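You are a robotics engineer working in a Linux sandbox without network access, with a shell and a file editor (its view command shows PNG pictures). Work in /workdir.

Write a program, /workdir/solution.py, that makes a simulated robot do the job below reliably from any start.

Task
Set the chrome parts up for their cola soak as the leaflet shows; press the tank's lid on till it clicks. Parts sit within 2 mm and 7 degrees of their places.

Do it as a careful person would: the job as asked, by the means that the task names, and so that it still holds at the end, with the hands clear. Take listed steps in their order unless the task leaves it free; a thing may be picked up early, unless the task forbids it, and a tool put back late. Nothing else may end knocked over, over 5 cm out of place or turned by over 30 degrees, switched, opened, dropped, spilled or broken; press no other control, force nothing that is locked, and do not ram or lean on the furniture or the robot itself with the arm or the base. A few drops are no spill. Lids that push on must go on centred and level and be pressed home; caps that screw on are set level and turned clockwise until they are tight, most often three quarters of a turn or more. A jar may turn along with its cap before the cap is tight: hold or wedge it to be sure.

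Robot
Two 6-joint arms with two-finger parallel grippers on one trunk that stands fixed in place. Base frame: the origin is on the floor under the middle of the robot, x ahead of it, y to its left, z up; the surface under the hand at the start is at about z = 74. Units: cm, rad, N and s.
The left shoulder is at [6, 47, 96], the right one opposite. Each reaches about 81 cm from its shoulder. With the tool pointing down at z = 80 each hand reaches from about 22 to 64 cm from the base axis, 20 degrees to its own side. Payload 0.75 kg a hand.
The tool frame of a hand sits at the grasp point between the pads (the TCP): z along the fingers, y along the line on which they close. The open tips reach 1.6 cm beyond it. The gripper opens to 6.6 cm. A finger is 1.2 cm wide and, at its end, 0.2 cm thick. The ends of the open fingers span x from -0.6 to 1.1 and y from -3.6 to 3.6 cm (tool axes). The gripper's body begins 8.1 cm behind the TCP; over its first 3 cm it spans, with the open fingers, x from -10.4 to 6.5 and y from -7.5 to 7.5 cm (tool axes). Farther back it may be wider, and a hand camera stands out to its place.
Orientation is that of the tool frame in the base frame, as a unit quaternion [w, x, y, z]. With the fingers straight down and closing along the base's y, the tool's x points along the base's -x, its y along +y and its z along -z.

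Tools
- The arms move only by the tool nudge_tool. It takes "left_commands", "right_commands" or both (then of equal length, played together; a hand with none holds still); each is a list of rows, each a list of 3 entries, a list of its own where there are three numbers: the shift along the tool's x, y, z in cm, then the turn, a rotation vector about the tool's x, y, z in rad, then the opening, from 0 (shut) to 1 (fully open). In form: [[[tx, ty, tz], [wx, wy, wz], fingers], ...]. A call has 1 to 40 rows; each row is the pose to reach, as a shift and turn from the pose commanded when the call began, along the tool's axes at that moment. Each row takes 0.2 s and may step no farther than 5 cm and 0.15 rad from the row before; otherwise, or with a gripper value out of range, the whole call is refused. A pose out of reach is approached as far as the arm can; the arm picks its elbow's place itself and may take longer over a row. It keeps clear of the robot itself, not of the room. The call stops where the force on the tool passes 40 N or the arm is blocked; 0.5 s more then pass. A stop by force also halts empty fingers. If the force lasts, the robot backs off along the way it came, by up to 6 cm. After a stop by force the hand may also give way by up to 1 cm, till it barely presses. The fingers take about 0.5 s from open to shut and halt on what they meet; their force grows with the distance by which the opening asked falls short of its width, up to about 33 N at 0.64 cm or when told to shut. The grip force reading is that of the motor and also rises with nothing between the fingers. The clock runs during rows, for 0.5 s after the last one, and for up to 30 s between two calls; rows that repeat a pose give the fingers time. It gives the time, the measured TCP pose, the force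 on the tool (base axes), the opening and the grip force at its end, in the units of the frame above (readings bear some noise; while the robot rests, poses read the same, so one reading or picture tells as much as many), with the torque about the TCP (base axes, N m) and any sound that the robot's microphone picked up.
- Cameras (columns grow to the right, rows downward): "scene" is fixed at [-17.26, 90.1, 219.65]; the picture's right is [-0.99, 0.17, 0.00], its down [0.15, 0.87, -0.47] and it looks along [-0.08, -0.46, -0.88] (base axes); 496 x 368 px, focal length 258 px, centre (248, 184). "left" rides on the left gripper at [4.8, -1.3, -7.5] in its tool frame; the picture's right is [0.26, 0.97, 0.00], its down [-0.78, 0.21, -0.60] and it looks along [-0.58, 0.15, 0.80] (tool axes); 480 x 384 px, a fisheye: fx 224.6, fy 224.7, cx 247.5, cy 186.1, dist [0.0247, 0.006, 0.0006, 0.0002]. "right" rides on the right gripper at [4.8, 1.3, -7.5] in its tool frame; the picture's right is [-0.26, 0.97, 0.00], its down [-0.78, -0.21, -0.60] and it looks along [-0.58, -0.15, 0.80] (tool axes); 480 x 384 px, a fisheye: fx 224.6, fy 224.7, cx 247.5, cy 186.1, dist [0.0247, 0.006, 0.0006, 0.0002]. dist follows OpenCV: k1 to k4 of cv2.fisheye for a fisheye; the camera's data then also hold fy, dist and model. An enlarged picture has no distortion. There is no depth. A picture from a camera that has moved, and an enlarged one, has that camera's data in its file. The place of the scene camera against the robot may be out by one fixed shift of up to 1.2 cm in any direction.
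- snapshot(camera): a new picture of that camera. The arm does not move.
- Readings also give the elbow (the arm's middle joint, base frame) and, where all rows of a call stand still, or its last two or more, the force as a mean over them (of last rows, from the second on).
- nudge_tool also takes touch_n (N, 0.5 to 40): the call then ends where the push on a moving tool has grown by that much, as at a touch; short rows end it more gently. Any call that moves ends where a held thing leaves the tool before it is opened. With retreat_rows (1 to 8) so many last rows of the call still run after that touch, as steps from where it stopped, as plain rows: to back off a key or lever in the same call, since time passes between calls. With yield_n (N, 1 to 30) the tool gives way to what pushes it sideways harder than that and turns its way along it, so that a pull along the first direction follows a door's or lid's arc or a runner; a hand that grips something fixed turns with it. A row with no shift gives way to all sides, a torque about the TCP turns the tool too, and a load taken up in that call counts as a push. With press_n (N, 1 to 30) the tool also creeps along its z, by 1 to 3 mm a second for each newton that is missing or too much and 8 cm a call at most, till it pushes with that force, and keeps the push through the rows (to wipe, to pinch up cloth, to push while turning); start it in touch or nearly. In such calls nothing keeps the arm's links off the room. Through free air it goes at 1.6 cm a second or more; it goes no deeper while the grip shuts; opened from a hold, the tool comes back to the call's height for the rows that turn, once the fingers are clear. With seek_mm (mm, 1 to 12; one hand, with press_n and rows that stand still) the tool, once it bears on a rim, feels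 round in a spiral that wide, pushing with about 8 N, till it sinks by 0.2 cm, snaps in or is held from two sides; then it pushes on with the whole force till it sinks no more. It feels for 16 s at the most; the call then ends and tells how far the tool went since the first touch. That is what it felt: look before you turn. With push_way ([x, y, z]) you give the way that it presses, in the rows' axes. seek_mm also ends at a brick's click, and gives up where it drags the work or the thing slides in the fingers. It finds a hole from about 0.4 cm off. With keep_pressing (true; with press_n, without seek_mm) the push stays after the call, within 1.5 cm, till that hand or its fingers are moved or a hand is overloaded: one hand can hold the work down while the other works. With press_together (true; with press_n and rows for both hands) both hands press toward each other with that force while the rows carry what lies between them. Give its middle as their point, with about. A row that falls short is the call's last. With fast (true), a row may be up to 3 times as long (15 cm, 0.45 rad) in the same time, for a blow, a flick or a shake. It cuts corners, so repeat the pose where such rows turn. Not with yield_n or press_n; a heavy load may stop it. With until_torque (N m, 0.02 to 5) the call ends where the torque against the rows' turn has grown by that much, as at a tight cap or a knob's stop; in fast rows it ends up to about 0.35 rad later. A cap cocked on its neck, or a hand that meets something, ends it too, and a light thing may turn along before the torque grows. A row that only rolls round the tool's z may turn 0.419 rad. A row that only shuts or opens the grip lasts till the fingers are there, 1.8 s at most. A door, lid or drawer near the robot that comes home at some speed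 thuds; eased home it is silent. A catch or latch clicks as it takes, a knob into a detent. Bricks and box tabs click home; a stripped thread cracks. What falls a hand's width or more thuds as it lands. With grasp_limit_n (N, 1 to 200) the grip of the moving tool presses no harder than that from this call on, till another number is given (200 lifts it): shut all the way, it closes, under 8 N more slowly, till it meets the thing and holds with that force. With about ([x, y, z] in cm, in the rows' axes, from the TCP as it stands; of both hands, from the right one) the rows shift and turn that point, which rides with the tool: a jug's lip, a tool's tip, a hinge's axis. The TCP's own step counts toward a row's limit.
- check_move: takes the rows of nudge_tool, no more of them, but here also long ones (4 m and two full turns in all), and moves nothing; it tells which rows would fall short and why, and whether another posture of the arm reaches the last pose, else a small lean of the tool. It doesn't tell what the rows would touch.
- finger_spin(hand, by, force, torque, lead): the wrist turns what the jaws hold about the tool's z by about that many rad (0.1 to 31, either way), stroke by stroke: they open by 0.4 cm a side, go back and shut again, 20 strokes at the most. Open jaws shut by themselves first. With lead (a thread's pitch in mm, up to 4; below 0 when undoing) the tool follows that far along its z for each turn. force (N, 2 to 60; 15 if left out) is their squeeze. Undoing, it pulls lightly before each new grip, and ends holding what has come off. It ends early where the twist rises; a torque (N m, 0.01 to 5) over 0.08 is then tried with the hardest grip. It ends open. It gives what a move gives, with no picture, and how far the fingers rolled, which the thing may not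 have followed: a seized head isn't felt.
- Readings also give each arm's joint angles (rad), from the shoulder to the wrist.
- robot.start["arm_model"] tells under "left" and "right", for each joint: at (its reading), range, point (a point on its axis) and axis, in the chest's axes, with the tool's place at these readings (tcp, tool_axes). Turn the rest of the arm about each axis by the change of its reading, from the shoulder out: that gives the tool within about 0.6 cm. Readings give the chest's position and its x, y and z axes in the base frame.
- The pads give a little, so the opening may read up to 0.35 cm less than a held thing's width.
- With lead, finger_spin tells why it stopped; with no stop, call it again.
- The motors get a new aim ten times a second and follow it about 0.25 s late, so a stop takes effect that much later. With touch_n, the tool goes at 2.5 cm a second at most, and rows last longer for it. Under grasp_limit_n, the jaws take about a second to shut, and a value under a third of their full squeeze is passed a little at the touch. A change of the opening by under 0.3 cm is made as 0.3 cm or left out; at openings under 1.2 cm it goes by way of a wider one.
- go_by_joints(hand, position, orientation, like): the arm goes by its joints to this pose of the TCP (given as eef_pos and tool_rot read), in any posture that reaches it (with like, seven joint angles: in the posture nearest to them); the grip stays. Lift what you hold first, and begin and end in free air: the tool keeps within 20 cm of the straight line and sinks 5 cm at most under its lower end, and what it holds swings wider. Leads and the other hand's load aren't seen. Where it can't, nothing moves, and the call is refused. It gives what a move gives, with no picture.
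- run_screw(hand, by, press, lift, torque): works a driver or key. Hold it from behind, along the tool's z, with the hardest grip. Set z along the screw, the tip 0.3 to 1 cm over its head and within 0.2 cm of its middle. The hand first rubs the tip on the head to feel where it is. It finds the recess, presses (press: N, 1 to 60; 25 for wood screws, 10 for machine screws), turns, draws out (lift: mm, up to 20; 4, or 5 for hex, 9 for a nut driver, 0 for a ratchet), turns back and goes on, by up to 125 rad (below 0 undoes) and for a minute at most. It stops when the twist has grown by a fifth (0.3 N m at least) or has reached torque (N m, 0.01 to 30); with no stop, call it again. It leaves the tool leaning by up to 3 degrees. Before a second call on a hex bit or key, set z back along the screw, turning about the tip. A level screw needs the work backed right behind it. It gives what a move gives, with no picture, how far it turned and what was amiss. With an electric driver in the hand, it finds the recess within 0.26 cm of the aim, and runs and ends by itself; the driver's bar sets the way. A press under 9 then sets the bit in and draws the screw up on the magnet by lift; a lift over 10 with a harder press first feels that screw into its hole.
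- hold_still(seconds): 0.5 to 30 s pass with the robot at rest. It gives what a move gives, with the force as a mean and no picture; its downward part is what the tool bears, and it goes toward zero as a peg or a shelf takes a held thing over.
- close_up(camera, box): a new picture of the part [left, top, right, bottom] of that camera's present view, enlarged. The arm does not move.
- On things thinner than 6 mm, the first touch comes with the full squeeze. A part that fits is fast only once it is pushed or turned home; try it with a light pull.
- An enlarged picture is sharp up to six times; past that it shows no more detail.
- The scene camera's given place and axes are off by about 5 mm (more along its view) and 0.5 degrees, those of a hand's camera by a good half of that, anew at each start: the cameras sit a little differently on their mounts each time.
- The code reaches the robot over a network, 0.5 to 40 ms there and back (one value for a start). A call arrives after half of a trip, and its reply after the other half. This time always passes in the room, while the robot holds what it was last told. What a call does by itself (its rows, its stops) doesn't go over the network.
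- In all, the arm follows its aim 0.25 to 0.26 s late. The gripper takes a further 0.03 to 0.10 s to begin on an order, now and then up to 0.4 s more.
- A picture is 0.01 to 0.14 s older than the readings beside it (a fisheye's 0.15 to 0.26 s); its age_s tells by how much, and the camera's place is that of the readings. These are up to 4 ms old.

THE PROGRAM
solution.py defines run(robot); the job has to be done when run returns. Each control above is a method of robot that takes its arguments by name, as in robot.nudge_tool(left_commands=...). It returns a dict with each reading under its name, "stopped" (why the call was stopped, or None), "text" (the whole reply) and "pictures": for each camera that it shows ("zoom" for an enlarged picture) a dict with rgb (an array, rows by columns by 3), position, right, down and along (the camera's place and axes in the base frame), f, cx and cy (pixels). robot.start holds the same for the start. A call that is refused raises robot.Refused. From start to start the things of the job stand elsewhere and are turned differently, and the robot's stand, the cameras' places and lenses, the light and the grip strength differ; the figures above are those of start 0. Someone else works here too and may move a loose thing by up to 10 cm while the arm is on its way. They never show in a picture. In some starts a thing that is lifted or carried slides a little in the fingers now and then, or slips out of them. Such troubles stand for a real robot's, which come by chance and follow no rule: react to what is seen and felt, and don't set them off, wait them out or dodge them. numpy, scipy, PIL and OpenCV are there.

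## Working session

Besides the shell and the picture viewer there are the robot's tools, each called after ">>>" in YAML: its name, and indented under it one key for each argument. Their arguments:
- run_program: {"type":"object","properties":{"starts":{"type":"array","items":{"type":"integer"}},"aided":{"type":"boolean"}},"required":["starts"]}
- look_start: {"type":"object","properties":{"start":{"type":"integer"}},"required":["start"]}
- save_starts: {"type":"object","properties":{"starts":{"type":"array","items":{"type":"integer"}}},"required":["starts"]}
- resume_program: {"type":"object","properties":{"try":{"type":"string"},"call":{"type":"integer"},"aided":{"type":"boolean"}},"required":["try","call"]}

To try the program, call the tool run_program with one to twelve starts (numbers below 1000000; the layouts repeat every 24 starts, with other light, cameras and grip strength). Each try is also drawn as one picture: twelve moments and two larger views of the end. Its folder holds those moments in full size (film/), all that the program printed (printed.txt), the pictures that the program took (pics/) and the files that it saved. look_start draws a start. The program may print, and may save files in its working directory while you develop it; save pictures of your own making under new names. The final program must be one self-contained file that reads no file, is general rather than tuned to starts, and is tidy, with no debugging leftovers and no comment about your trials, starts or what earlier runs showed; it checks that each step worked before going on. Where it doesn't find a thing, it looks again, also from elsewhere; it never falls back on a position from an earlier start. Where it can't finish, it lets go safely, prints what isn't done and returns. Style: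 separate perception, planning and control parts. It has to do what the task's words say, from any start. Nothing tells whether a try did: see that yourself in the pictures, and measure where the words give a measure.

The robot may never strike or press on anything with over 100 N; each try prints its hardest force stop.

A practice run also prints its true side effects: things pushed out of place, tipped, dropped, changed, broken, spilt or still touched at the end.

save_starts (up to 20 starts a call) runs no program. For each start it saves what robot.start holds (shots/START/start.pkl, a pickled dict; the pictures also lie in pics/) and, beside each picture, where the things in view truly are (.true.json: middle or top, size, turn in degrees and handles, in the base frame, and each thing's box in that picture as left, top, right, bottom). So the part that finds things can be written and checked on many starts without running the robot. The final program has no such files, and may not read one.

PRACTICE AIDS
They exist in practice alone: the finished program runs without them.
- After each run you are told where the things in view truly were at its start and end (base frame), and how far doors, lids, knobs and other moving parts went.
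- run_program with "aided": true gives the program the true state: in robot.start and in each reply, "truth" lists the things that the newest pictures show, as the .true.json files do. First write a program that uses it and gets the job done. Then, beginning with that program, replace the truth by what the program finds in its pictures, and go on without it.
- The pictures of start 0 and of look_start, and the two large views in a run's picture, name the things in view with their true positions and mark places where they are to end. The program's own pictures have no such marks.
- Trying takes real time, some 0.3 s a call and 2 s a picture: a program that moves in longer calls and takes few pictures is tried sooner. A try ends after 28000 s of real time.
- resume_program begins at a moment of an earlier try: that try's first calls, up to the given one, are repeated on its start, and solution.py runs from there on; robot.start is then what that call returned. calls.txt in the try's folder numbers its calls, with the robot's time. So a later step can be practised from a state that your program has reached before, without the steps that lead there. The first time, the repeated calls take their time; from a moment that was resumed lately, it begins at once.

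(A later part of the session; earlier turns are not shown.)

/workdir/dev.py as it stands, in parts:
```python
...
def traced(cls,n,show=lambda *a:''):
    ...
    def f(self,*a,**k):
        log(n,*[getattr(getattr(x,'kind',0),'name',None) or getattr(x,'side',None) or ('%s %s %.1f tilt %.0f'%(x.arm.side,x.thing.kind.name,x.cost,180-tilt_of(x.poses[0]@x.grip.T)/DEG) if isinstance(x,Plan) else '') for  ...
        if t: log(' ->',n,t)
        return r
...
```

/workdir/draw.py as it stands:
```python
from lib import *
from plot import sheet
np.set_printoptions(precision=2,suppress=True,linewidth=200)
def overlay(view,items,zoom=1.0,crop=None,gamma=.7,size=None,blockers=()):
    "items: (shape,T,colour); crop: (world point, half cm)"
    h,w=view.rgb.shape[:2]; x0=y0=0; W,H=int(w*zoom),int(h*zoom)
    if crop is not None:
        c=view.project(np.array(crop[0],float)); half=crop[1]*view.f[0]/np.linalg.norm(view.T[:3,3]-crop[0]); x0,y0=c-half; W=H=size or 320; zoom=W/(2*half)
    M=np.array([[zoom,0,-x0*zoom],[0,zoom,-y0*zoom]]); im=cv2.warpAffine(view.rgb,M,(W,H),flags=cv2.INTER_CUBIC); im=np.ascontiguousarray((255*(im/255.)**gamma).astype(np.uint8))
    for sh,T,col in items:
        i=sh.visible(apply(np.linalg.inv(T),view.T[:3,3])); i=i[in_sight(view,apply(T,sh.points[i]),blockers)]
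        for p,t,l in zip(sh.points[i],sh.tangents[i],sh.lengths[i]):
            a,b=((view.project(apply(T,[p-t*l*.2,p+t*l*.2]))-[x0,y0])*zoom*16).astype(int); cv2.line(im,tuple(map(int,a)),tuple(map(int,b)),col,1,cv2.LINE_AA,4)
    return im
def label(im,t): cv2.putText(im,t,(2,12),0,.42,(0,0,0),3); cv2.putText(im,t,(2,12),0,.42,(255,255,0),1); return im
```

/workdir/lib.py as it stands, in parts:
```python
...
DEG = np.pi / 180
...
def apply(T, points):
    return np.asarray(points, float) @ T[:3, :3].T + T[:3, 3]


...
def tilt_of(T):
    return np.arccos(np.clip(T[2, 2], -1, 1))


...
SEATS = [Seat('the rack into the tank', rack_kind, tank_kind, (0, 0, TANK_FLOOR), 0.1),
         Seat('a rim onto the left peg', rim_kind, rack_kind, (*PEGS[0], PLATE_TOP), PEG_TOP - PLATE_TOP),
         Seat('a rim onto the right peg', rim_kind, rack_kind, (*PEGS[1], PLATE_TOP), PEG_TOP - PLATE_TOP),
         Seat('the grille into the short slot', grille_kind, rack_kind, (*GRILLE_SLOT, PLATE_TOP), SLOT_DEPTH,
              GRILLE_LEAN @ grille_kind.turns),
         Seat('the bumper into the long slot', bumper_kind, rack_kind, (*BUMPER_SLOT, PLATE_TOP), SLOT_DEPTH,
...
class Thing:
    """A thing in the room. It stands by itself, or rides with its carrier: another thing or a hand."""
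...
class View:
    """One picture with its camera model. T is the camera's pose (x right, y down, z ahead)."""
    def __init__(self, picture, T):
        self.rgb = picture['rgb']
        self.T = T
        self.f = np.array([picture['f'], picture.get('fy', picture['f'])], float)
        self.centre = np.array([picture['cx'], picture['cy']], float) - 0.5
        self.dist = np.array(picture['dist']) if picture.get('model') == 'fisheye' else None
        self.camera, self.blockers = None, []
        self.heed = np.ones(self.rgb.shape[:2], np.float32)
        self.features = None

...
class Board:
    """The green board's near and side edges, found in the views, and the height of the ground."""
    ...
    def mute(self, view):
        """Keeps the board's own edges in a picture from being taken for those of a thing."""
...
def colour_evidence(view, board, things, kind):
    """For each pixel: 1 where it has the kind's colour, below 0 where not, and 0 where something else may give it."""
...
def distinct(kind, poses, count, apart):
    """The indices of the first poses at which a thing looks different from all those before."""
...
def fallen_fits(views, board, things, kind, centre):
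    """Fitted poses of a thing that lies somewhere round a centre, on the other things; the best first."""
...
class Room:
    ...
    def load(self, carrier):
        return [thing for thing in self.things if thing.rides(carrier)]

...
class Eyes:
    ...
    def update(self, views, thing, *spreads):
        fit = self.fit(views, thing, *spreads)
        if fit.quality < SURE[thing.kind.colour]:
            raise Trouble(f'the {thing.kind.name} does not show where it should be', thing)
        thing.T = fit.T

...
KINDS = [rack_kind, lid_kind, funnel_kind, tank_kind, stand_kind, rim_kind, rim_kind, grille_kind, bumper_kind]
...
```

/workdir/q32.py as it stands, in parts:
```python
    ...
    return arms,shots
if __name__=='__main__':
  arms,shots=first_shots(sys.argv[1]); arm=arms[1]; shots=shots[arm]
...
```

>>> run_program:
  starts: [100,101]
  aided: true

```text
start 100: the program ran to its end; ended at 1877 s after 1169 calls; force stops 0; side effects: none; picture: runs/037_start100/film.png
truly, at the start (base frame, cm): yellow soak rack middle [59.3, 23.5, 76.9], turned -90.0 degrees; large chrome rim middle [50.7, 35.1, 75.5], turned -15.0 degrees; large chrome rim middle [42.4, 20.4, 75.5], turned 116.0 degrees; large chrome grille middle [41.6, 13.6, 76.1], turned 14.0 degrees; long chrome bumper middle [35.9, -2.2, 75.8], turned -153.0 degrees; small red funnel middle [36.6, -16.3, 76.5], turned 47.0 degrees; blue tank lid middle [58.0, -24.4, 76.0], turned -4.0 degrees; wooden funnel stand middle [45.3, -20.5, 75.6], turned -90.0 degrees; glass soak tank middle [57.8, 1.0, 77.7], turned -90.0 degrees
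truly, at the end (base frame, cm): yellow soak rack middle [42.0, 13.4, 77.4], turned -121.0 degrees; large chrome rim middle [39.6, 9.3, 76.4], turned 103.0 degrees; large chrome rim middle [44.4, 17.4, 76.4], turned -34.0 degrees; large chrome grille middle [47.1, 14.7, 76.8], turned -120.0 degrees; long chrome bumper middle [30.6, -2.6, 75.3], turned 91.0 degrees; small red funnel middle [36.6, -16.3, 76.5], turned 47.0 degrees; blue tank lid middle [58.0, -24.4, 76.0], turned -4.0 degrees; shipping label middle [45.5, -43.0, 81.5], turned -90.0 degrees; label feeder middle [48.1, -43.0, 77.7], turned -90.0 degrees; wooden funnel stand middle [45.3, -20.5, 75.6], turned -90.0 degrees; brown carton left wall middle [28.0, -59.0, 74.8], turned to 2.0 degrees (shut 90.0, open 0.0); brown carton left bottom flap middle [19.5, -59.0, 74.8], turned to 0.0 degrees (shut 90.0, open 0.0); brown carton left top flap middle [36.5, -59.0, 74.8], turned to 0.0 degrees (shut 90.0, open 0.0); glass soak tank middle [41.8, 13.6, 77.7], turned -120.0 degrees; teal club t-shirt middle [50.4, 54.1, 78.1], its own corners (two of the hem, then the upper outer ends) [[36.9, 58.5, 74.2], [50.5, 55.9, 74.1], [41.9, 46.5, 74.2], [43.5, 62.0, 74.1]], the middle of its top edge [64.4, 53.2, 74.9], 13% lying open; brown carton middle [28.0, -62.5, 74.2], turned -90.0 degrees
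truly, parts that move: brown carton left wall turns from 90 (shut) to 0 (open) degrees: 2 at the start, 2 to 2 on the way, 2 at the end; brown carton left bottom flap turns from 90 (shut) to 0 (open) degrees: 0 at the start, 0 to 0 on the way, 0 at the end; brown carton left top flap turns from 90 (shut) to 0 (open) degrees: 0 at the start, 0 to 0 on the way, 0 at the end; brown carton front bottom flap turns from 90 (shut) to 0 (open) degrees: 0 at the start, 0 to 0 on the way, 0 at the end; brown carton front top flap turns from 90 (shut) to 0 (open) degrees: 0 at the start, 0 to 0 on the way, 0 at the end
Trouble: the fingers stand at 0.0 cm and do not hold the ri
Trouble: the rim does not show where it should be
Trouble: the fingers stand at 0.0 cm and do not hold the ri
Trouble: the rim does not show where it should be
Trouble: the fingers stand at 0.0 cm and do not hold the gr
Trouble: the left arm was stopped on its way: stopped in ro
Trouble: the fingers did not get round the grille
Trouble: no hand can get at the fallen grille
Not done: the grille into the short slot
Not done: the bumper into the long slot
Not done: the lid onto the tank
Not done: the funnel into the lid's neck

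start 101: the program ran to its end; ended at 2143 s after 1430 calls; force stops 0; side effects: none; picture: runs/037_start101/film.png
truly, at the start (base frame, cm): yellow soak rack middle [61.4, 18.3, 76.9], turned -81.0 degrees; large chrome rim middle [41.8, 33.2, 75.3], turned -4.0 degrees; large chrome rim middle [33.4, 21.6, 74.9], turned -74.0 degrees; large chrome grille middle [36.3, 0.3, 75.9], turned -5.0 degrees; long chrome bumper middle [42.2, -14.5, 75.9], turned -32.0 degrees; small red funnel middle [35.4, -28.8, 75.6], turned 82.0 degrees; blue tank lid middle [59.8, -27.5, 76.0], turned -90.0 degrees; wooden funnel stand middle [45.3, -25.5, 75.6], turned -90.0 degrees; shipping label middle [45.5, -48.0, 81.5], turned -90.0 degrees; glass soak tank middle [57.8, -4.0, 77.7], turned -90.0 degrees; label feeder middle [48.1, -48.0, 77.7], turned -90.0 degrees; green project board middle [64.8, -4.0, 74.3], turned -90.0 degrees
truly, at the end (base frame, cm): yellow soak rack middle [43.2, 11.7, 77.4], turned 150.0 degrees; large chrome rim middle [47.3, 9.4, 76.4], turned 31.0 degrees; large chrome rim middle [39.1, 14.1, 76.4], turned -143.0 degrees; large chrome grille middle [41.4, 8.6, 77.0], turned -30.0 degrees; long chrome bumper middle [44.9, 17.0, 76.8], turned 150.0 degrees; small red funnel middle [35.4, -28.8, 75.6], turned 82.0 degrees; blue tank lid middle [59.8, -27.5, 76.0], turned -90.0 degrees; shipping label middle [45.5, -48.0, 81.5], turned -90.0 degrees; wooden funnel stand middle [45.3, -25.5, 75.6], turned -90.0 degrees; label feeder middle [48.1, -48.0, 77.7], turned -90.0 degrees; teal club t-shirt middle [50.5, 49.1, 78.1], its own corners (two of the hem, then the upper outer ends) [[36.9, 53.5, 74.2], [50.5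, 50.9, 74.1], [41.9, 41.4, 74.3], [43.5, 57.0, 74.1]], the middle of its top edge [64.4, 48.2, 74.9], 13% lying open; glass soak tank middle [43.5, 11.9, 77.7], turned 150.0 degrees; brown carton left wall middle [28.0, -64.0, 74.8], turned to 2.0 degrees (shut 90.0, open 0.0); brown carton left bottom flap middle [19.5, -64.0, 74.8], turned to 0.0 degrees (shut 90.0, open 0.0); brown carton left top flap middle [36.5, -64.0, 74.8], turned to 0.0 degrees (shut 90.0, open 0.0); brown carton middle [28.0, -67.5, 74.2], turned -90.0 degrees
truly, parts that move: brown carton left wall turns from 90 (shut) to 0 (open) degrees: 2 at the start, 2 to 2 on the way, 2 at the end; brown carton left bottom flap turns from 90 (shut) to 0 (open) degrees: 0 at the start, 0 to 0 on the way, 0 at the end; brown carton left top flap turns from 90 (shut) to 0 (open) degrees: 0 at the start, 0 to 0 on the way, 0 at the end; brown carton front bottom flap turns from 90 (shut) to 0 (open) degrees: 0 at the start, 0 to 0 on the way, 0 at the end; brown carton front top flap turns from 90 (shut) to 0 (open) degrees: 0 at the start, 0 to 0 on the way, 0 at the end
Trouble: the rack does not show where it should be
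Trouble: the fingers stand at 0.0 cm and do not hold the ri
Trouble: the fingers stand at 0.0 cm and do not hold the ri
Trouble: the fingers stand at 0.0 cm and do not hold the gr
Trouble: the fingers stand at 0.0 cm and do not hold the gr
Trouble: the fingers stand at 0.0 cm and do not hold the bu
Trouble: the tank does not show where it should be
Trouble: the fingers stand at 0.0 cm and do not hold the bu
Trouble: the tank does not show where it should be
Not done: the bumper into the long slot
Not done: the lid onto the tank
Not done: the funnel into the lid's neck
```

```bash
cd /workdir && for d in runs/037*; do echo == $d; grep -E "DROP|FALLEN|TROUBLE|SEARCH|rescue|\] (pick|move|insert|put_away|drag)|STOP|STOCK" $d/log.txt | cut -c1-250 | sed 's/Trouble//'; done
```

```text
== runs/037_start100
[68] STOCK ack(59.6 23.3 76.9 -90/0) lid(58.3 -24.6 76.0 176/0) nel(37.1 -16.6 76.4 -1/6) ank(58.1 0.8 77.6 -90/0) and(45.6 -20.7 75.6 0/0) rim(42.7 20.2 75.5 1/0) rim(51.0 35.0 75.5 0/3) lle(42.0 13.4 75.9 14/1) per(36.2 -2.3 75.8 27/4)
[68] move left grille 0.7 tilt 6
[68] pick left grille 0.7 tilt 6
[102] move right bumper 0.9 tilt 10
[102] pick right bumper 0.9 tilt 10
[137] drag tank 
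[137] pick left tank 1.1 tilt 28
[164] pick left rack 0.5 tilt 20
[181] DROP rack offset 2.5
[183] insert left rack rack 
[223] pick left rim 0.5 tilt 4
[238] DROP rim offset 1.5
[240] TROUBLE ('the fingers stand at 0.0 cm and do not hold the rim')
[240] put_away left rim
[290] SEARCH rim
[312] FALLEN rim 0.123 [0.36 0.38 0.4  0.1  4.  ] [46.79  9.89 77.21] x [-0.79 -0.2  -0.58] z [-0.25  0.97  0.01] [('rome rim', [46.4, 10.1, 77.2]), ('rome rim', [42.4, 20.4, 75.5])]
[328] FALLEN rim 0.178 [0.43 0.47 0.47 0.1  0.  ] [46.78  9.89 77.24] x [0.76 0.21 0.62] z [-0.26  0.96  0.  ] [('rome rim', [46.4, 10.1, 77.2]), ('rome rim', [42.4, 20.4, 75.5])]
[328] STOCK ack(45.1 6.3 77.5 -101/1) lid(58.3 -24.6 76.0 176/0) nel(37.1 -16.6 76.4 -1/6) ank(45.1 6.4 77.7 -100/0) and(45.6 -20.7 75.6 0/0) rim(42.7 20.2 75.5 1/0) lle(49.0 22.2 76.1 90/0) per(30.9 -2.8 75.4 -90/0) rim(46.8 9.9 77.2 15/90)
[328] rescue rim
[328] move left rim 3.4 tilt 10
[328] pick left rim 3.4 tilt 10
[383] pick left rim 0.5 tilt 6
[394] insert left rim rim 
[444] move left rim 2.5 tilt 45
[444] pick left rim 2.5 tilt 45
[449] TROUBLE ('the rim does not show where it should be')
[501] STOCK ack(45.1 6.3 77.5 -101/0) lid(58.3 -24.6 76.0 176/0) nel(37.1 -16.6 76.4 -1/6) ank(45.0 6.4 77.7 -100/0) and(45.6 -20.7 75.6 0/0) rim(46.0 10.9 76.5 -86/0) lle(49.0 22.2 76.1 90/0) per(30.9 -2.8 75.4 -90/0) rim(50.2 28.6 76.4 -125/91)
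[514] move left rim 2.8 tilt 48
[514] pick left rim 2.8 tilt 48
[544] pick left rim 0.5 tilt 13
[559] DROP rim offset 5.8
[561] TROUBLE ('the fingers stand at 0.0 cm and do not hold the rim')
[561] put_away left rim
[611] SEARCH rim
[633] FALLEN rim 0.056 [0.14 0.44 0.27 0.1  0.  ] [40.9   7.29 77.07] x [ 0.67 -0.51  0.54] z [-0.57  0.11  0.81] [('rome rim', [40.9, 7.5, 77.4]), ('rome rim', [45.7, 11.1, 76.4]), (' set box', [48.0, -57.5, 75.5])]
[649] FALLEN rim 0.054 [0.12 0.52 0.25 0.1  0.  ] [40.9   7.29 77.08] x [ 0.69 -0.45  0.56] z [-0.59  0.09  0.8 ] [('rome rim', [40.9, 7.5, 77.4]), ('rome rim', [45.7, 11.1, 76.4])]
[649] STOCK ack(45.1 6.3 77.5 -101/0) lid(58.3 -24.6 76.0 176/0) nel(37.1 -16.6 76.4 -1/6) ank(45.0 6.4 77.7 -100/0) and(45.6 -20.7 75.6 0/0) rim(46.0 10.9 76.5 -86/0) lle(49.0 22.2 76.1 90/0) per(30.9 -2.8 75.4 -90/0) rim(40.9 7.3 77.1 -33/37)
[649] rescue rim
[649] move left rim 2.3 tilt 9
[649] pick left rim 2.3 tilt 9
[680] TROUBLE ('the rim does not show where it should be')
[737] STOCK ack(45.2 6.3 77.5 -101/0) lid(58.3 -24.6 76.0 176/0) nel(37.1 -16.6 76.4 -1/6) ank(45.1 6.4 77.7 -100/0) and(45.6 -20.7 75.6 0/0) rim(46.0 10.9 76.5 -86/0) lle(49.0 22.2 76.1 90/0) rim(43.8 30.3 76.4 -55/90) per(30.9 -2.7 75.4 91/0)
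[749] move left rim 2.5 tilt 47
[749] pick left rim 2.5 tilt 47
[779] pick left rim 0.5 tilt 13
[792] insert left rim rim 
[840] pick left grille 1.0 tilt 13
[855] DROP grille offset 5.6
[857] TROUBLE ('the fingers stand at 0.0 cm and do not hold the grille')
[857] put_away left grille
[907] SEARCH grille
[929] FALLEN grille 0.237 [0.31 0.76 0.49 0.   1.  ] [49.78  9.26 76.9 ] x [-0.19 -0.98 -0.  ] z [ 0.98 -0.19  0.08] [('e grille', [49.5, 9.5, 76.8])]
[946] FALLEN grille 0.280 [0.33 0.84 0.52 0.   1.  ] [49.8   9.28 76.89] x [-0.19 -0.98  0.  ] z [ 0.98 -0.19  0.02] [('e grille', [49.5, 9.5, 76.8])]
[946] STOCK ack(45.1 6.3 77.5 -101/0) lid(58.3 -24.6 76.0 176/0) nel(37.1 -16.6 76.4 -1/6) ank(45.0 6.4 77.7 -100/0) and(45.6 -20.7 75.6 0/0) rim(46.0 10.9 76.5 -86/0) rim(44.2 1.7 76.5 94/0) per(30.9 -2.7 75.4 91/0) lle(49.8 9.3 76.9 -101/89)
[946] rescue grille
[946] move left grille 7.4 tilt 28
[946] pick left grille 7.4 tilt 28
[961] STOP nudge_tool stopped in row 7 (left hand): the arm was blocked (hand on something outside); the commanded pose is now the measured one
[961] TROUBLE ('the left arm was stopped on its way: stopped in row 7 (left hand): the arm was blocked (hand on something outside); the commanded pose is now the measured one')
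[961] put_away left grille
[1012] SEARCH grille
[1033] FALLEN grille 0.211 [0.26 0.81 0.47 0.   3.  ] [47.29 14.72 76.96] x [-0.54 -0.84  0.07] z [ 0.84 -0.53  0.08] [('e grille', [47.0, 14.8, 76.8])]
[1049] FALLEN grille 0.255 [0.3  0.85 0.53 0.   0.  ] [47.31 14.6  76.88] x [-0.5  -0.87 -0.01] z [ 0.87 -0.5   0.  ] [('e grille', [47.0, 14.8, 76.8])]
[1049] STOCK ack(42.1 13.3 77.5 -121/0) lid(58.3 -24.6 76.0 176/0) nel(37.1 -16.6 76.4 -1/6) ank(42.0 13.4 77.7 -120/0) and(45.6 -20.7 75.6 0/0) rim(44.5 17.4 76.5 -106/0) rim(39.6 9.3 76.5 74/0) per(30.9 -2.7 75.4 91/0) lle(47.3 14.6 76.9 -120/90)
[1049] rescue grille
[1049] move left grille 11.1 tilt 14
[1049] pick left grille 11.1 tilt 14
[1065] TROUBLE ('the fingers did not get round the grille')
[1130] SEARCH grille
[1151] FALLEN grille 0.210 [0.29 0.72 0.32 0.   2.  ] [47.18 14.68 76.83] x [0.49 0.87 0.02] z [-0.87  0.49  0.08] [('e grille', [47.1, 14.7, 76.8])]
[1168] FALLEN grille 0.245 [0.3  0.83 0.48 0.   3.  ] [47.34 14.55 76.86] x [-0.5  -0.86 -0.01] z [ 0.86 -0.5   0.01] [('e grille', [47.1, 14.7, 76.8])]
[1168] STOCK ack(42.2 13.1 77.5 -120/0) lid(58.3 -24.6 76.0 176/0) nel(37.1 -16.6 76.4 -1/6) ank(42.2 13.2 77.7 -120/0) and(45.6 -20.7 75.6 0/0) rim(44.6 17.2 76.5 -105/0) rim(39.9 9.1 76.5 75/0) per(30.9 -2.7 75.4 91/0) lle(47.3 14.5 76.9 -120/89)
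[1168] rescue grille
[1168] TROUBLE ('no hand can get at the fallen grille')
== runs/037_start101
[69] STOCK ack(61.2 18.4 77.0 -81/0) lid(59.6 -27.4 76.0 90/0) nel(35.2 -28.8 75.5 -156/63) ank(57.6 -3.9 77.6 -90/0) and(45.1 -25.4 75.6 -0/0) rim(41.7 33.2 75.3 0/13) rim(33.3 21.7 74.9 0/0) lle(36.1 0.3 76.0 175/8) per(42.0 -14.4 75.9 148/2)
[69] move left grille 0.9 tilt 14
[69] pick left grille 0.9 tilt 14
[101] drag tank 
[101] pick right tank 0.6 tilt 20
[127] pick left rack 1.0 tilt 28
[133] TROUBLE ('the rack does not show where it should be')
[184] STOCK lid(59.6 -27.4 76.0 90/0) nel(35.2 -28.8 75.5 -156/63) ank(44.9 3.2 77.6 -92/0) and(45.1 -25.4 75.6 -0/0) rim(41.7 33.2 75.3 0/13) rim(33.3 21.7 74.9 0/0) lle(43.0 17.5 76.1 0/0) per(42.0 -14.4 75.9 148/2) ack(59.8 9.3 77.0 -80/0)
[184] pick left rack 1.8 tilt 36
[202] DROP rack offset 0.9
[204] insert left rack rack 
[246] pick left rim 0.7 tilt 6
[262] DROP rim offset 6.7
[264] TROUBLE ('the fingers stand at 0.0 cm and do not hold the rim')
[264] put_away left rim
[320] STOCK lid(59.6 -27.4 76.0 90/0) nel(35.2 -28.8 75.5 -156/63) ank(44.9 3.2 77.7 -92/0) and(45.1 -25.4 75.6 -0/0) rim(41.7 33.2 75.3 0/13) lle(43.0 17.5 76.1 0/0) per(42.0 -14.4 75.9 148/2) ack(44.9 3.2 77.5 -92/0) rim(40.5 13.7 75.5 -0/180)
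[332] pick left rim 0.9 tilt 8
[346] insert left rim rim 
[397] pick right rim 9.5 tilt 52
[397] pick left rim 0.9 tilt 27
[439] DROP rim offset 1.3
[441] TROUBLE ('the fingers stand at 0.0 cm and do not hold the rim')
[441] put_away right rim
[491] SEARCH rim
[513] FALLEN rim 0.073 [0.41 0.2  0.51 0.1  0.  ] [43.06 -0.31 76.88] x [ 0.95 -0.04 -0.32] z [ 0.32 -0.02  0.95] [('rome rim', [45.7, 7.9, 76.4]), ('rome rim', [43.2, -0.4, 76.9])]
[529] FALLEN rim 0.045 [0.52 0.1  0.58 0.1  0.  ] [43.08 -0.32 76.91] x [ 0.95 -0.02 -0.31] z [ 0.31 -0.02  0.95] [('rome rim', [45.7, 7.9, 76.4]), ('rome rim', [43.2, -0.4, 76.9])]
[529] STOCK lid(59.6 -27.4 76.0 90/0) nel(35.2 -28.8 75.5 -156/63) ank(45.3 3.4 77.7 -94/0) and(45.1 -25.4 75.6 -0/0) rim(45.5 8.0 76.5 -94/1) lle(43.0 17.5 76.1 0/0) per(42.0 -14.4 75.9 148/2) ack(45.2 3.3 77.5 -94/0) rim(43.1 -0.3 76.9 -1/18)
[529] rescue rim
[529] move left rim 5.4 tilt 22
[529] pick left rim 5.4 tilt 22
[579] pick left rim 1.1 tilt 20
[592] insert left rim rim 
[640] pick left grille 0.4 tilt 13
[655] DROP grille offset 4.7
[657] TROUBLE ('the fingers stand at 0.0 cm and do not hold the grille')
[657] put_away left grille
[707] SEARCH grille
[728] FALLEN grille 0.051 [0.33 0.16 0.5  0.   3.  ] [47.51  8.01 77.82] x [ 0.86  0.3  -0.42] z [-0.27  0.95  0.12] [('e grille', [47.6, 8.0, 77.8])]
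[744] FALLEN grille 0.049 [0.36 0.14 0.53 0.   0.  ] [47.47  8.02 77.82] x [ 0.86  0.3  -0.41] z [-0.27  0.95  0.12] [('e grille', [47.6, 8.0, 77.8])]
[744] STOCK lid(59.6 -27.4 76.0 90/0) nel(35.2 -28.8 75.5 -156/63) ank(45.2 3.4 77.7 -94/0) and(45.1 -25.4 75.6 -0/0) rim(45.2 8.2 76.5 -94/0) per(42.0 -14.4 75.9 148/2) ack(44.9 3.4 77.5 -94/0) rim(44.6 -1.3 76.5 86/0) lle(47.5 8.0 77.8 19/83)
[744] rescue grille
[744] move left grille 6.8 tilt 9
[744] pick left grille 6.8 tilt 9
[794] move right grille 3.8 tilt 51
[794] pick right grille 3.8 tilt 51
[794] pick left grille 0.1 tilt 2
[805] TROUBLE ('the fingers stand at 0.0 cm and do not hold the grille')
[860] STOCK lid(59.6 -27.4 76.0 90/0) nel(35.2 -28.8 75.5 -156/63) ank(45.2 3.4 77.7 -94/0) and(45.1 -25.4 75.6 -0/0) rim(45.3 8.1 76.5 -94/1) per(42.0 -14.4 75.9 148/2) ack(45.0 3.4 77.4 -94/0) rim(44.6 -1.3 76.4 86/1) lle(46.5 20.3 75.2 -40/95)
[872] move right grille 4.0 tilt 49
[872] pick right grille 4.0 tilt 49
[872] pick left grille 0.1 tilt 5
[936] pick left grille 0.5 tilt 13
[950] insert left grille grille 
[1013] move right bumper 1.2 tilt 7
[1013] pick right bumper 1.2 tilt 7
[1044] pick left bumper 1.1 tilt 5
[1062] DROP bumper offset 1.6
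[1064] TROUBLE ('the fingers stand at 0.0 cm and do not hold the bumper')
[1064] put_away left bumper
[1114] SEARCH bumper
[1136] FALLEN bumper 0.076 [0.29 0.26 0.3  0.   0.  ] [40.15  2.41 77.74] x [-0.07 -1.   -0.02] z [-0.1  -0.01  1.  ] [('e bumper', [40.4, 2.4, 77.5])]
[1152] FALLEN bumper 0.040 [0.27 0.15 0.28 0.   7.  ] [40.14  2.13 77.84] x [0.07 1.   0.  ] z [-0.11  0.    0.99] [('e bumper', [40.4, 2.4, 77.5])]
[1152] STOCK lid(59.6 -27.4 76.0 90/0) nel(35.2 -28.8 75.5 -156/63) ank(45.2 3.4 77.7 -94/0) and(45.1 -25.4 75.6 -0/0) rim(45.3 8.1 76.4 -94/0) ack(45.0 3.4 77.5 -94/0) rim(44.6 -1.3 76.5 86/0) lle(48.6 3.1 77.0 86/0) per(40.1 2.1 77.8 86/6)
[1152] rescue bumper
[1152] move left bumper 1.2 tilt 8
[1152] pick left bumper 1.2 tilt 8
[1195] TROUBLE ('the tank does not show where it should be')
[1241] STOCK lid(59.6 -27.4 76.0 90/0) nel(35.2 -28.8 75.5 -156/63) ank(46.5 11.6 77.7 -178/0) and(45.1 -25.4 75.6 -0/0) rim(51.2 12.1 76.4 -177/0) ack(46.5 11.8 77.5 -177/0) rim(41.8 11.6 76.5 3/0) lle(46.6 8.2 77.0 2/0) per(45.2 17.1 76.0 3/0)
[1241] drag tank 
[1241] pick left tank 0.2 tilt 6
[1276] pick left bumper 0.2 tilt 5
[1289] TROUBLE ('the fingers stand at 0.0 cm and do not hold the bumper')
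[1340] SEARCH bumper
[1363] FALLEN bumper 0.036 [0.18 0.23 0.2  0.1  4.  ] [39.26  2.94 76.89] x [-0.22 -0.98 -0.02] z [ 0.3  -0.08  0.95] [('e bumper', [39.3, 1.7, 76.8])]
[1379] FALLEN bumper 0.021 [0.24 0.11 0.35 0.15 0.  ] [39.14  1.78 76.81] x [0.21 0.98 0.  ] z [ 0.04 -0.01  1.  ] [('e bumper', [39.3, 1.7, 76.8])]
[1379] STOCK lid(59.6 -27.4 76.0 90/0) nel(35.2 -28.8 75.5 -156/63) ank(44.4 2.0 77.7 -102/0) and(45.1 -25.4 75.6 -0/0) rim(45.7 6.4 76.5 -102/0) ack(44.7 1.8 77.5 -102/0) rim(43.7 -2.8 76.5 78/0) lle(48.2 1.0 77.1 77/0) per(39.1 1.8 76.8 78/2)
[1379] rescue bumper
[1379] move left bumper 1.0 tilt 6
[1379] pick left bumper 1.0 tilt 6
[1428] TROUBLE ('the tank does not show where it should be')
```

```bash
cd /workdir && cat sel.sh; ./sel.sh 037_start101 1152 1196 200 | grep -v anchor | head -40; python3 - <<'E'
import pickle,numpy as np
np.set_printoptions(precision=1,suppress=True,linewidth=200)
R=pickle.load(open('/workdir/runs/037_start101/rec.pkl','rb'))['rec']
for i in range(1152,1180):
    n,k,r=R[i]
    if r and 'left_eef_pos' in r and n not in('snapshot','close_up'): print(i+1,n,len(k.get('left_commands',[])),np.array(r['left_eef_pos']),np.array(r['left_force']),r['left_opening'])
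E
```

```text
#!/bin/sh
awk -v a=$2 -v b=$3 '{n=substr($1,2)+0} n>=a&&n<=b' runs/$1/log.txt | grep -v -e CHECK -e 'anchor True' | cut -c1-${4:-200}
[1152] FALLEN bumper 0.040 [0.27 0.15 0.28 0.   7.  ] [40.14  2.13 77.84] x [0.07 1.   0.  ] z [-0.11  0.    0.99] [('e bumper', [40.4, 2.4, 77.5])]
[1152] STOCK lid(59.6 -27.4 76.0 90/0) nel(35.2 -28.8 75.5 -156/63) ank(45.2 3.4 77.7 -94/0) and(45.1 -25.4 75.6 -0/0) rim(45.3 8.1 76.4 -94/0) ack(45.0 3.4 77.5 -94/0) rim(44.6 -1.3 76.5 86/0) lle(48
[1152] STATE rim(-4.72 -0.02 0.40 0/1) ack(0.04 -0.26 0.56 0/0) rim(4.71 -0.01 0.40 180/0) lle(0.03 3.66 0.41 180/0)
[1152] rescue bumper
[1152] move left bumper 1.2 tilt 8
[1152] pick left bumper 1.2 tilt 8
[1157] fit bumper q0.44 seen 48 (-0.1 2.1 -0.2 mm; -0.0 0.3 -0.2 deg)
[1157] fit bumper q0.44 seen 48 (-0.1 2.4 -0.3 mm; -0.0 0.3 -0.2 deg)
[1159] settle 0 0.09 (-0.8 -0.4 -0.5 mm; -0.1 0.2 0.1 deg)
[1160] settle 1 0.10 (-0.8 0.5 -0.6 mm; 0.4 0.1 0.1 deg)
[1161] settle 1 0.13 (-0.8 0.9 -0.6 mm; 0.8 -0.2 -0.0 deg)
[1168] fit bumper held q0.25 seen 41 (-0.5 0.6 -0.5 mm; 1.5 -0.4 0.5 deg)
[1168] fit bumper held q0.25 seen 41 (-0.7 0.6 -0.5 mm; 1.5 -0.3 0.6 deg)
[1168] fit bumper held q0.25 seen 41 (-1.4 0.6 -1.1 mm; 1.3 -3.1 0.2 deg)
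[1169] settle 1 0.54 (-0.1 0.2 13.3 mm; 0.5 0.2 1.9 deg)
[1171] sunk 1.84 -0.2 0.3 18.4 | -0.2 0.2 18.4 p2.6 F9
[1171] release left bumper
[1179] fit bumper q0.38 seen 48 (2.8 -2.7 0.0 mm; -0.2 -0.0 2.6 deg)
[1184] fit bumper q0.34 seen 46 (-0.4 -0.5 0.0 mm; -0.1 -0.0 -0.0 deg)
[1184] STATE rim(-4.72 -0.02 0.40 0/1) ack(0.04 -0.26 0.56 0/0) rim(4.71 -0.01 0.40 180/0) lle(0.03 3.66 0.41 180/0)
[1184] check_load
[1195] fit tank q0.13 seen 178 (1.6 2.2 -0.2 mm; -0.5 -0.1 -0.3 deg)
[1195] TROUBLE Trouble('the tank does not show where it should be')
[1195] take_stock
1153 nudge_tool 31 [40.2  4.9 85.1] [0.1 1.  1.6] 6.6
1154 nudge_tool 2 [40.3  4.9 84.7] [ 1.2 -0.4  2.9] 6.6
1155 hold_still 0 [40.3  4.9 84.7] [ 1.2 -0.1  1.8] 6.6
1158 nudge_tool 3 [40.3  4.9 84.6] [-1.2  0.6  1.3] 3.01
1159 nudge_tool 3 [39.9  5.2 82.5] [ 0.1 -1.   2.4] 3.01
1160 go_by_joints 0 [40.   5.2 80.8] [-1.4  1.2  1.3] 3.01
1161 go_by_joints 0 [40.1  5.3 79.7] [-3.3  3.7  1.2] 3.01
1162 go_by_joints 0 [40.2  5.3 79.7] [-0.4  2.5 -0.7] 3.01
1163 nudge_tool 3 [40.   5.2 79.6] [-0.6  0.4 -3.7] 1.8
1164 nudge_tool 5 [39.4  5.9 81.9] [  8.5 -10.1 -16.1] 1.89
1165 nudge_tool 20 [48.3 17.3 79.6] [-5.4  3.2  0. ] 1.74
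1166 nudge_tool 2 [48.3 17.3 79.6] [-2.1  1.2 13.8] 1.74
1167 hold_still 0 [48.3 17.3 79.6] [-2.   1.9 13.2] 1.74
1169 go_by_joints 0 [48.4 17.3 79.6] [-16.2  11.4  22.6] 1.74
1170 go_by_joints 0 [48.4 17.4 79.6] [-7.7  4.9  7.5] 1.74
1171 go_by_joints 0 [48.4 17.3 79.6] [-2.7  1.5  8.6] 1.74
1172 go_by_joints 0 [48.4 17.4 79.7] [-1.   0.  -0.5] 1.74
1173 nudge_tool 3 [48.4 17.4 79.6] [-0.4  0.2 -1.2] 3.63
1174 go_by_joints 0 [48.4 17.4 81.8] [ 0.3 -0.5 -2.9] 3.63
1175 nudge_tool 4 [48.6 17.3 86.1] [ 0.  -1.  -2.1] 3.63
1176 nudge_tool 3 [48.8 17.2 86.6] [ 5.9 -3.1 -1.9] 6.6
1177 hold_still 0 [48.8 17.2 86.6] [ 5.5 -3.  -1.9] 6.6
1180 nudge_tool 4 [49.1 18.8 86.7] [ 4.3 -3.4 -1.5] 6.6
```

View /workdir/runs/037_start101/film.png

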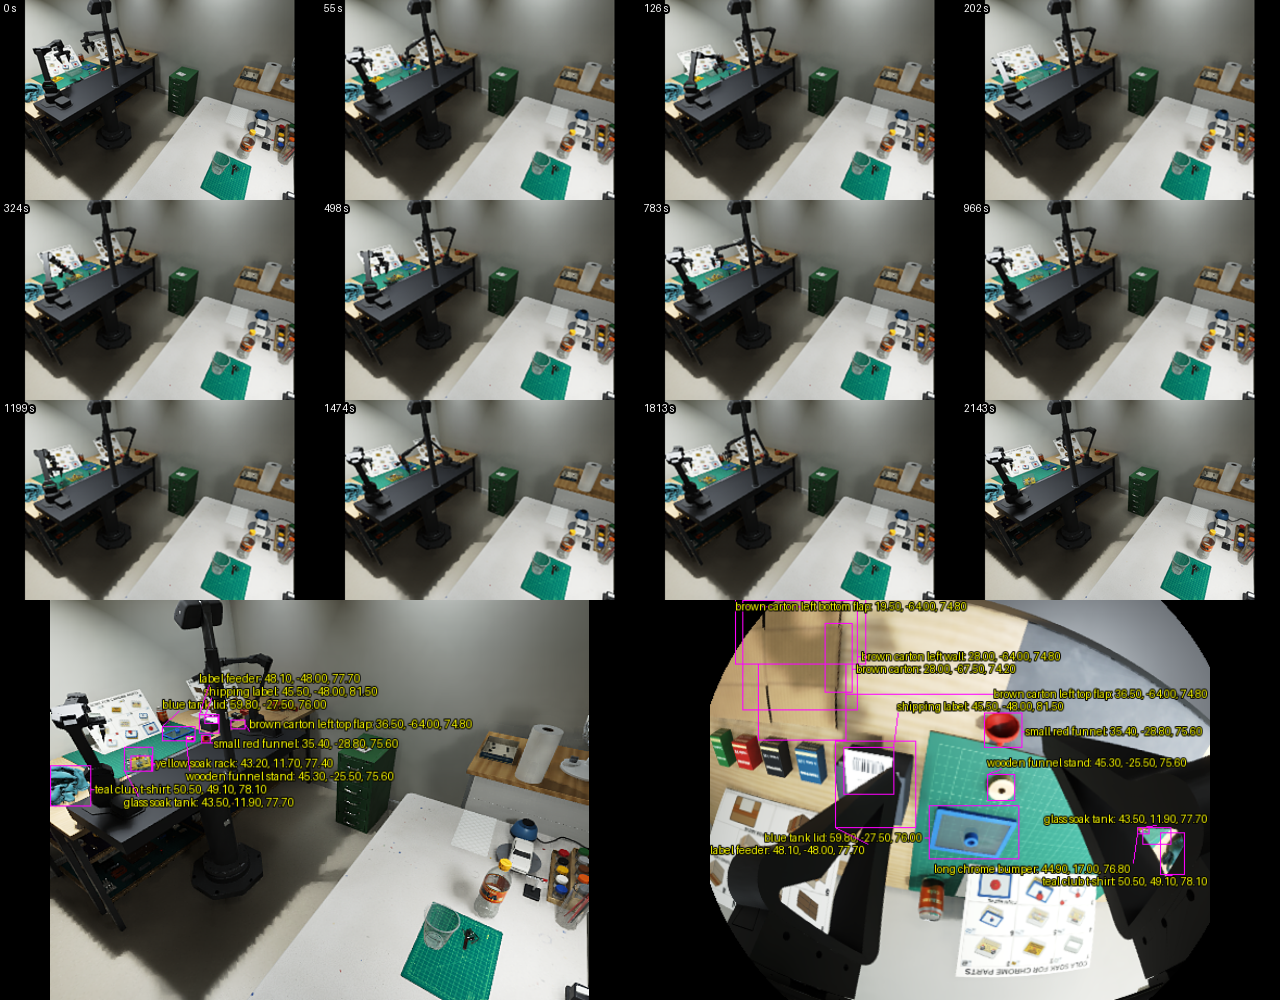

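```bash
cd /workdir && cat > q43.py <<'E'
import pickle,numpy as np,sys
np.set_printoptions(precision=1,suppress=True,linewidth=200)
R=pickle.load(open('/workdir/runs/%s/rec.pkl'%sys.argv[1],'rb'))['rec']; s=sys.argv[4] if len(sys.argv)>4 else 'left'
for i in range(int(sys.argv[2]),int(sys.argv[3])):
    n,k,r=R[i]
    if r and 'left_eef_pos' in r and n not in('snapshot','close_up'): print(i+1,n[:5],len(k.get(s+'_commands',[])),np.array(r[s+'_eef_pos']),np.array(r[s+'_force']),r[s+'_opening'])
E
./sel.sh 037_start101 1380 1420 130 | head -30; python3 q43.py 037_start101 1379 1402; echo; ./sel.sh 037_start100 947 962 130; python3 q43.py 037_start100 946 962
```

```text
[1385] fit bumper q0.37 seen 37 (-0.2 -0.4 0.0 mm; 0.1 0.0 -0.0 deg)
[1385] fit bumper q0.30 seen 37 (-0.1 -0.6 -0.1 mm; -0.0 -0.0 1.2 deg)
[1387] settle 0 0.13 (1.1 -0.8 0.6 mm; -0.1 -0.4 -0.1 deg)
[1389] settle 2 0.10 (-0.1 -0.9 0.9 mm; 0.1 0.4 0.1 deg)
[1393] settle 4 0.19 (-1.4 0.9 -1.2 mm; 0.8 0.9 0.1 deg)
[1400] fit bumper held q0.45 seen 39 (0.3 -2.0 -0.9 mm; -1.0 0.5 0.8 deg)
[1400] fit bumper held q0.44 seen 39 (0.4 -2.0 -1.1 mm; -0.8 0.5 0.8 deg)
[1400] fit bumper held q0.44 seen 39 (0.5 -2.0 -1.2 mm; -0.8 0.5 0.8 deg)
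[1401] settle 1 0.26 (-1.3 -4.4 2.9 mm; -0.3 -0.0 0.2 deg)
[1403] sunk 0.78 -1.5 -4.4 7.9 | -1.3 -4.5 7.8 p2.6 F8
[1403] release left bumper
[1411] fit bumper q0.48 seen 49 (-3.2 1.4 0.1 mm; -0.1 0.2 -0.5 deg)
[1417] fit bumper q0.40 seen 47 (3.0 -2.7 0.0 mm; -0.0 0.0 0.6 deg)
[1417] STATE rim(-4.70 0.04 0.42 0/1) ack(0.17 0.30 0.57 0/0) rim(4.72 0.03 0.40 -180/0) lle(0.06 3.65 0.41 180/0)
[1417] check_load
1380 nudge 0 [ 27.   36.  102.6] [ 0.9 -1.3 -0.6] 6.6
1381 nudge 22 [40.   4.4 84.9] [-2.9  3.3 -0.7] 6.6
1382 nudge 2 [40.1  4.5 83.8] [ 1.3 -0.3  1.8] 6.6
1383 hold_ 0 [40.   4.5 83.8] [ 0.2 -1.   1.7] 6.6
1386 nudge 3 [40.   4.5 83.6] [-1.8  0.9  0.6] 3.01
1387 nudge 3 [40.1  4.4 81.6] [ 0.9 -0.6  1.5] 3.01
1388 go_by 0 [40.2  4.4 80.1] [0.2 0.6 1.4] 3.01
1389 go_by 0 [40.   4.4 80. ] [ 1.6 -1.7 -0.1] 3.01
1390 go_by 0 [39.8  4.6 78.5] [-0.9  0.1  1.6] 3.01
1391 go_by 0 [39.8  4.5 78.5] [ 2.8 -3.8 -3.1] 3.01
1392 go_by 0 [40.1  4.3 79.3] [ 4.9 -4.4 -2.4] 3.01
1393 go_by 0 [39.8  4.6 78.6] [-1.   1.8  0.5] 3.01
1394 go_by 0 [39.8  4.6 78.5] [ 2.3 -2.   0.1] 3.01
1395 nudge 3 [39.7  4.5 78.6] [-0.4  1.9 -0.6] 1.8
1396 nudge 5 [38.8  5.6 80.8] [ 10.  -12.5 -16.8] 1.74
1397 nudge 25 [47.4 15.4 79. ] [-3.6 -0.1 -3.8] 1.74
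1398 nudge 2 [47.5 15.4 79. ] [-0.1 -2.4 -7.2] 1.74
1399 hold_ 0 [47.5 15.4 79. ] [ 1.2 -3.  -7.1] 1.74
1401 go_by 0 [47.6 15.4 78.5] [ 0.  -1.8  6.3] 1.77
1402 go_by 0 [47.6 15.4 78.5] [-3.7  1.8  4.5] 1.77

[953] fit grille q0.53 seen 40 (-0.3 -0.8 -0.2 mm; 0.0 -0.0 0.1 deg)
[953] fit grille q0.53 seen 40 (-0.3 -0.8 -0.2 mm; 0.0 -0.0 0.1 deg)
[955] settle 0 0.11 (-0.0 0.9 -1.4 mm; 0.5 -0.2 -0.3 deg)
[956] settle 1 0.13 (1.2 0.3 0.9 mm; 0.2 -0.4 -0.2 deg)
[957] settle 1 0.11 (0.4 0.8 -0.6 mm; 0.4 -0.0 0.1 deg)
[961] STOP nudge_tool stopped in row 7 (left hand): the arm was blocked (hand on something outside); the commanded pose is now the
[961] TROUBLE Trouble('the left arm was stopped on its way: stopped in row 7 (left hand): the arm was blocked (hand on something o
[961] put_away left grille
947 nudge 0 [ 26.5  36.7 102.4] [ 0.4 -0.8  0.1] 6.56
948 nudge 0 [ 26.5  36.7 102.4] [ 0.6  0.5 -0.2] 6.56
949 nudge 24 [49.2  7.5 84.5] [-5.9  4.7  0.2] 6.56
950 nudge 2 [49.   7.6 82.6] [-0.4  1.5  2.1] 6.56
951 hold_ 0 [49.   7.6 82.6] [-0.7  0.2  0.6] 6.56
954 nudge 3 [49.   7.7 82.4] [-4.   3.3  0.3] 4.56
955 nudge 2 [49.   7.7 80.5] [ 1.1 -0.9  0.6] 4.56
956 go_by 0 [49.1  7.6 79.1] [0.1 0.  2.8] 4.56
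957 go_by 0 [49.   7.7 77.7] [-0.4  1.2  2.7] 4.56
958 go_by 0 [49.   7.7 77.7] [ 2.9 -1.6 -0.5] 4.56
959 nudge 3 [49.2  7.7 77.7] [ 3.  -1.5 -1.7] 3.32
960 nudge 5 [48.4  8.3 80.9] [ 12.   -8.7 -11.9] 3.58
961 nudge 25 [46.5 12.9 78.8] [-0.6  1.6 -3.8] 3.42
962 go_by 0 [46.5 12.8 78.8] [ 0.1 -1.3 -3.7] 3.4
```

```bash
cd /workdir && cat > q44.py <<'E'
from replay import *
import sys
KN={k.name:k for k in KINDS}
def load(f):
    D=pickle.load(open(f,'rb')); B=Board.__new__(Board); B.__dict__.update(D['board']); views=[]
    for d in D['views']:
        v=View(dict(rgb=cv2.imdecode(d['jpg'],1),f=1,cx=0,cy=0),d['T']); v.f,v.centre,v.dist=d['f'],d['centre'],d['dist']; v.blockers=[(globals()[s],T,m) for s,T,m in d['blockers']]; B.mute(v); views.append(v)
    things=[Thing(KN[n],T) for n,T in D['things']]
    for t in things: t.seat=SEATS[1] if t.kind.colour=='grey' and abs(t.middle-D['centre'])[:2].max()<8 else None
    kind=KN[D['kind']]; tr=[t for t in D['truth'] or [] if 'centre' in t and t['name'].endswith(kind.name) and all(np.linalg.norm(o.middle-t['centre'])>1 for o in things if o.kind is kind)]
    return views,B,things,kind,D['centre'],(tr or [None])[0]
def grey(v,m):
    w=copy.copy(v); w.rgb=np.dstack([((m+.5)*160).astype(np.uint8)]*3); return w
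if __name__=='__main__':
    rows=[]
    for f in sys.argv[1:]:
        views,B,things,kind,c,tr=load(f); t=time.time(); fits=fallen_fits(views,B,things,kind,c); F=fits[0]; m=apply(F.T,kind.body.middle)
        other=[g for g in fits if len(distinct(kind,[F.T,g.T],2,.8))==2][:1]
        print(f[5:].replace('fallen','')[:-4],kind.name,len(views),'%.0fs %.3f'%(time.time()-t,F.quality),np.round(F.raw,2),'err',m-tr['centre'] if tr else '','tilt %.0f'%(tilt_of(F.T)/DEG),tr and tr['tilt'],'| next',*['%.3f'%g.quality for g in other],*[np.round(g.raw,2) for g in other])
        h=kind.body.radius+1.5; ims=[overlay(v,[(kind.shape,F.T,(255,0,255))],crop=(m,h),size=260) for v in views[-4:]]
        ims+=[overlay(grey(v,colour_evidence(v,B,things,kind)),[],crop=(m,h),size=260,gamma=1) for v in views[-2:]]; label(ims[0],f[5:]); rows.append(np.hstack(ims))
    cv2.imwrite('v/a.jpg',np.vstack(rows[:7])[...,::-1])
E
python3 q44.py runs/037_start100/fallen{649,946}.pkl runs/037_start101/fallen{529,744,1152,1379}.pkl
```

```text
037_start100/649 rim 7 8s 0.054 [0.12 0.52 0.25 0.1  0.  ] err [-0.   -0.21 -0.32] tilt 37 48 | next 0.034 [0.07 0.53 0.12 0.1  6.  ]
037_start100/946 grille 7 9s 0.280 [0.33 0.84 0.52 0.   1.  ] err [ 0.3  -0.22  0.09] tilt 89 90 | next 0.230 [ 0.27  0.85  0.41  0.   11.  ]
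037_start101/529 rim 7 9s 0.045 [0.52 0.1  0.58 0.1  0.  ] err [-0.12  0.08  0.01] tilt 18 19 | next 0.018 [0.13 0.14 0.19 0.   9.  ]
037_start101/744 grille 7 10s 0.049 [0.36 0.14 0.53 0.   0.  ] err [-0.13  0.02  0.02] tilt 83 82 | next 0.037 [0.25 0.15 0.4  0.   3.  ]
037_start101/1152 bumper 7 9s 0.040 [0.27 0.15 0.28 0.   7.  ] err [-0.26 -0.27  0.34] tilt 6 5 | next 0.023 [0.25 0.09 0.24 0.   9.  ]
037_start101/1379 bumper 7 9s 0.021 [0.24 0.11 0.35 0.15 0.  ] err [-0.16  0.08  0.01] tilt 2 0 | next 0.017 [0.17 0.1  0.17 0.   9.  ]
```

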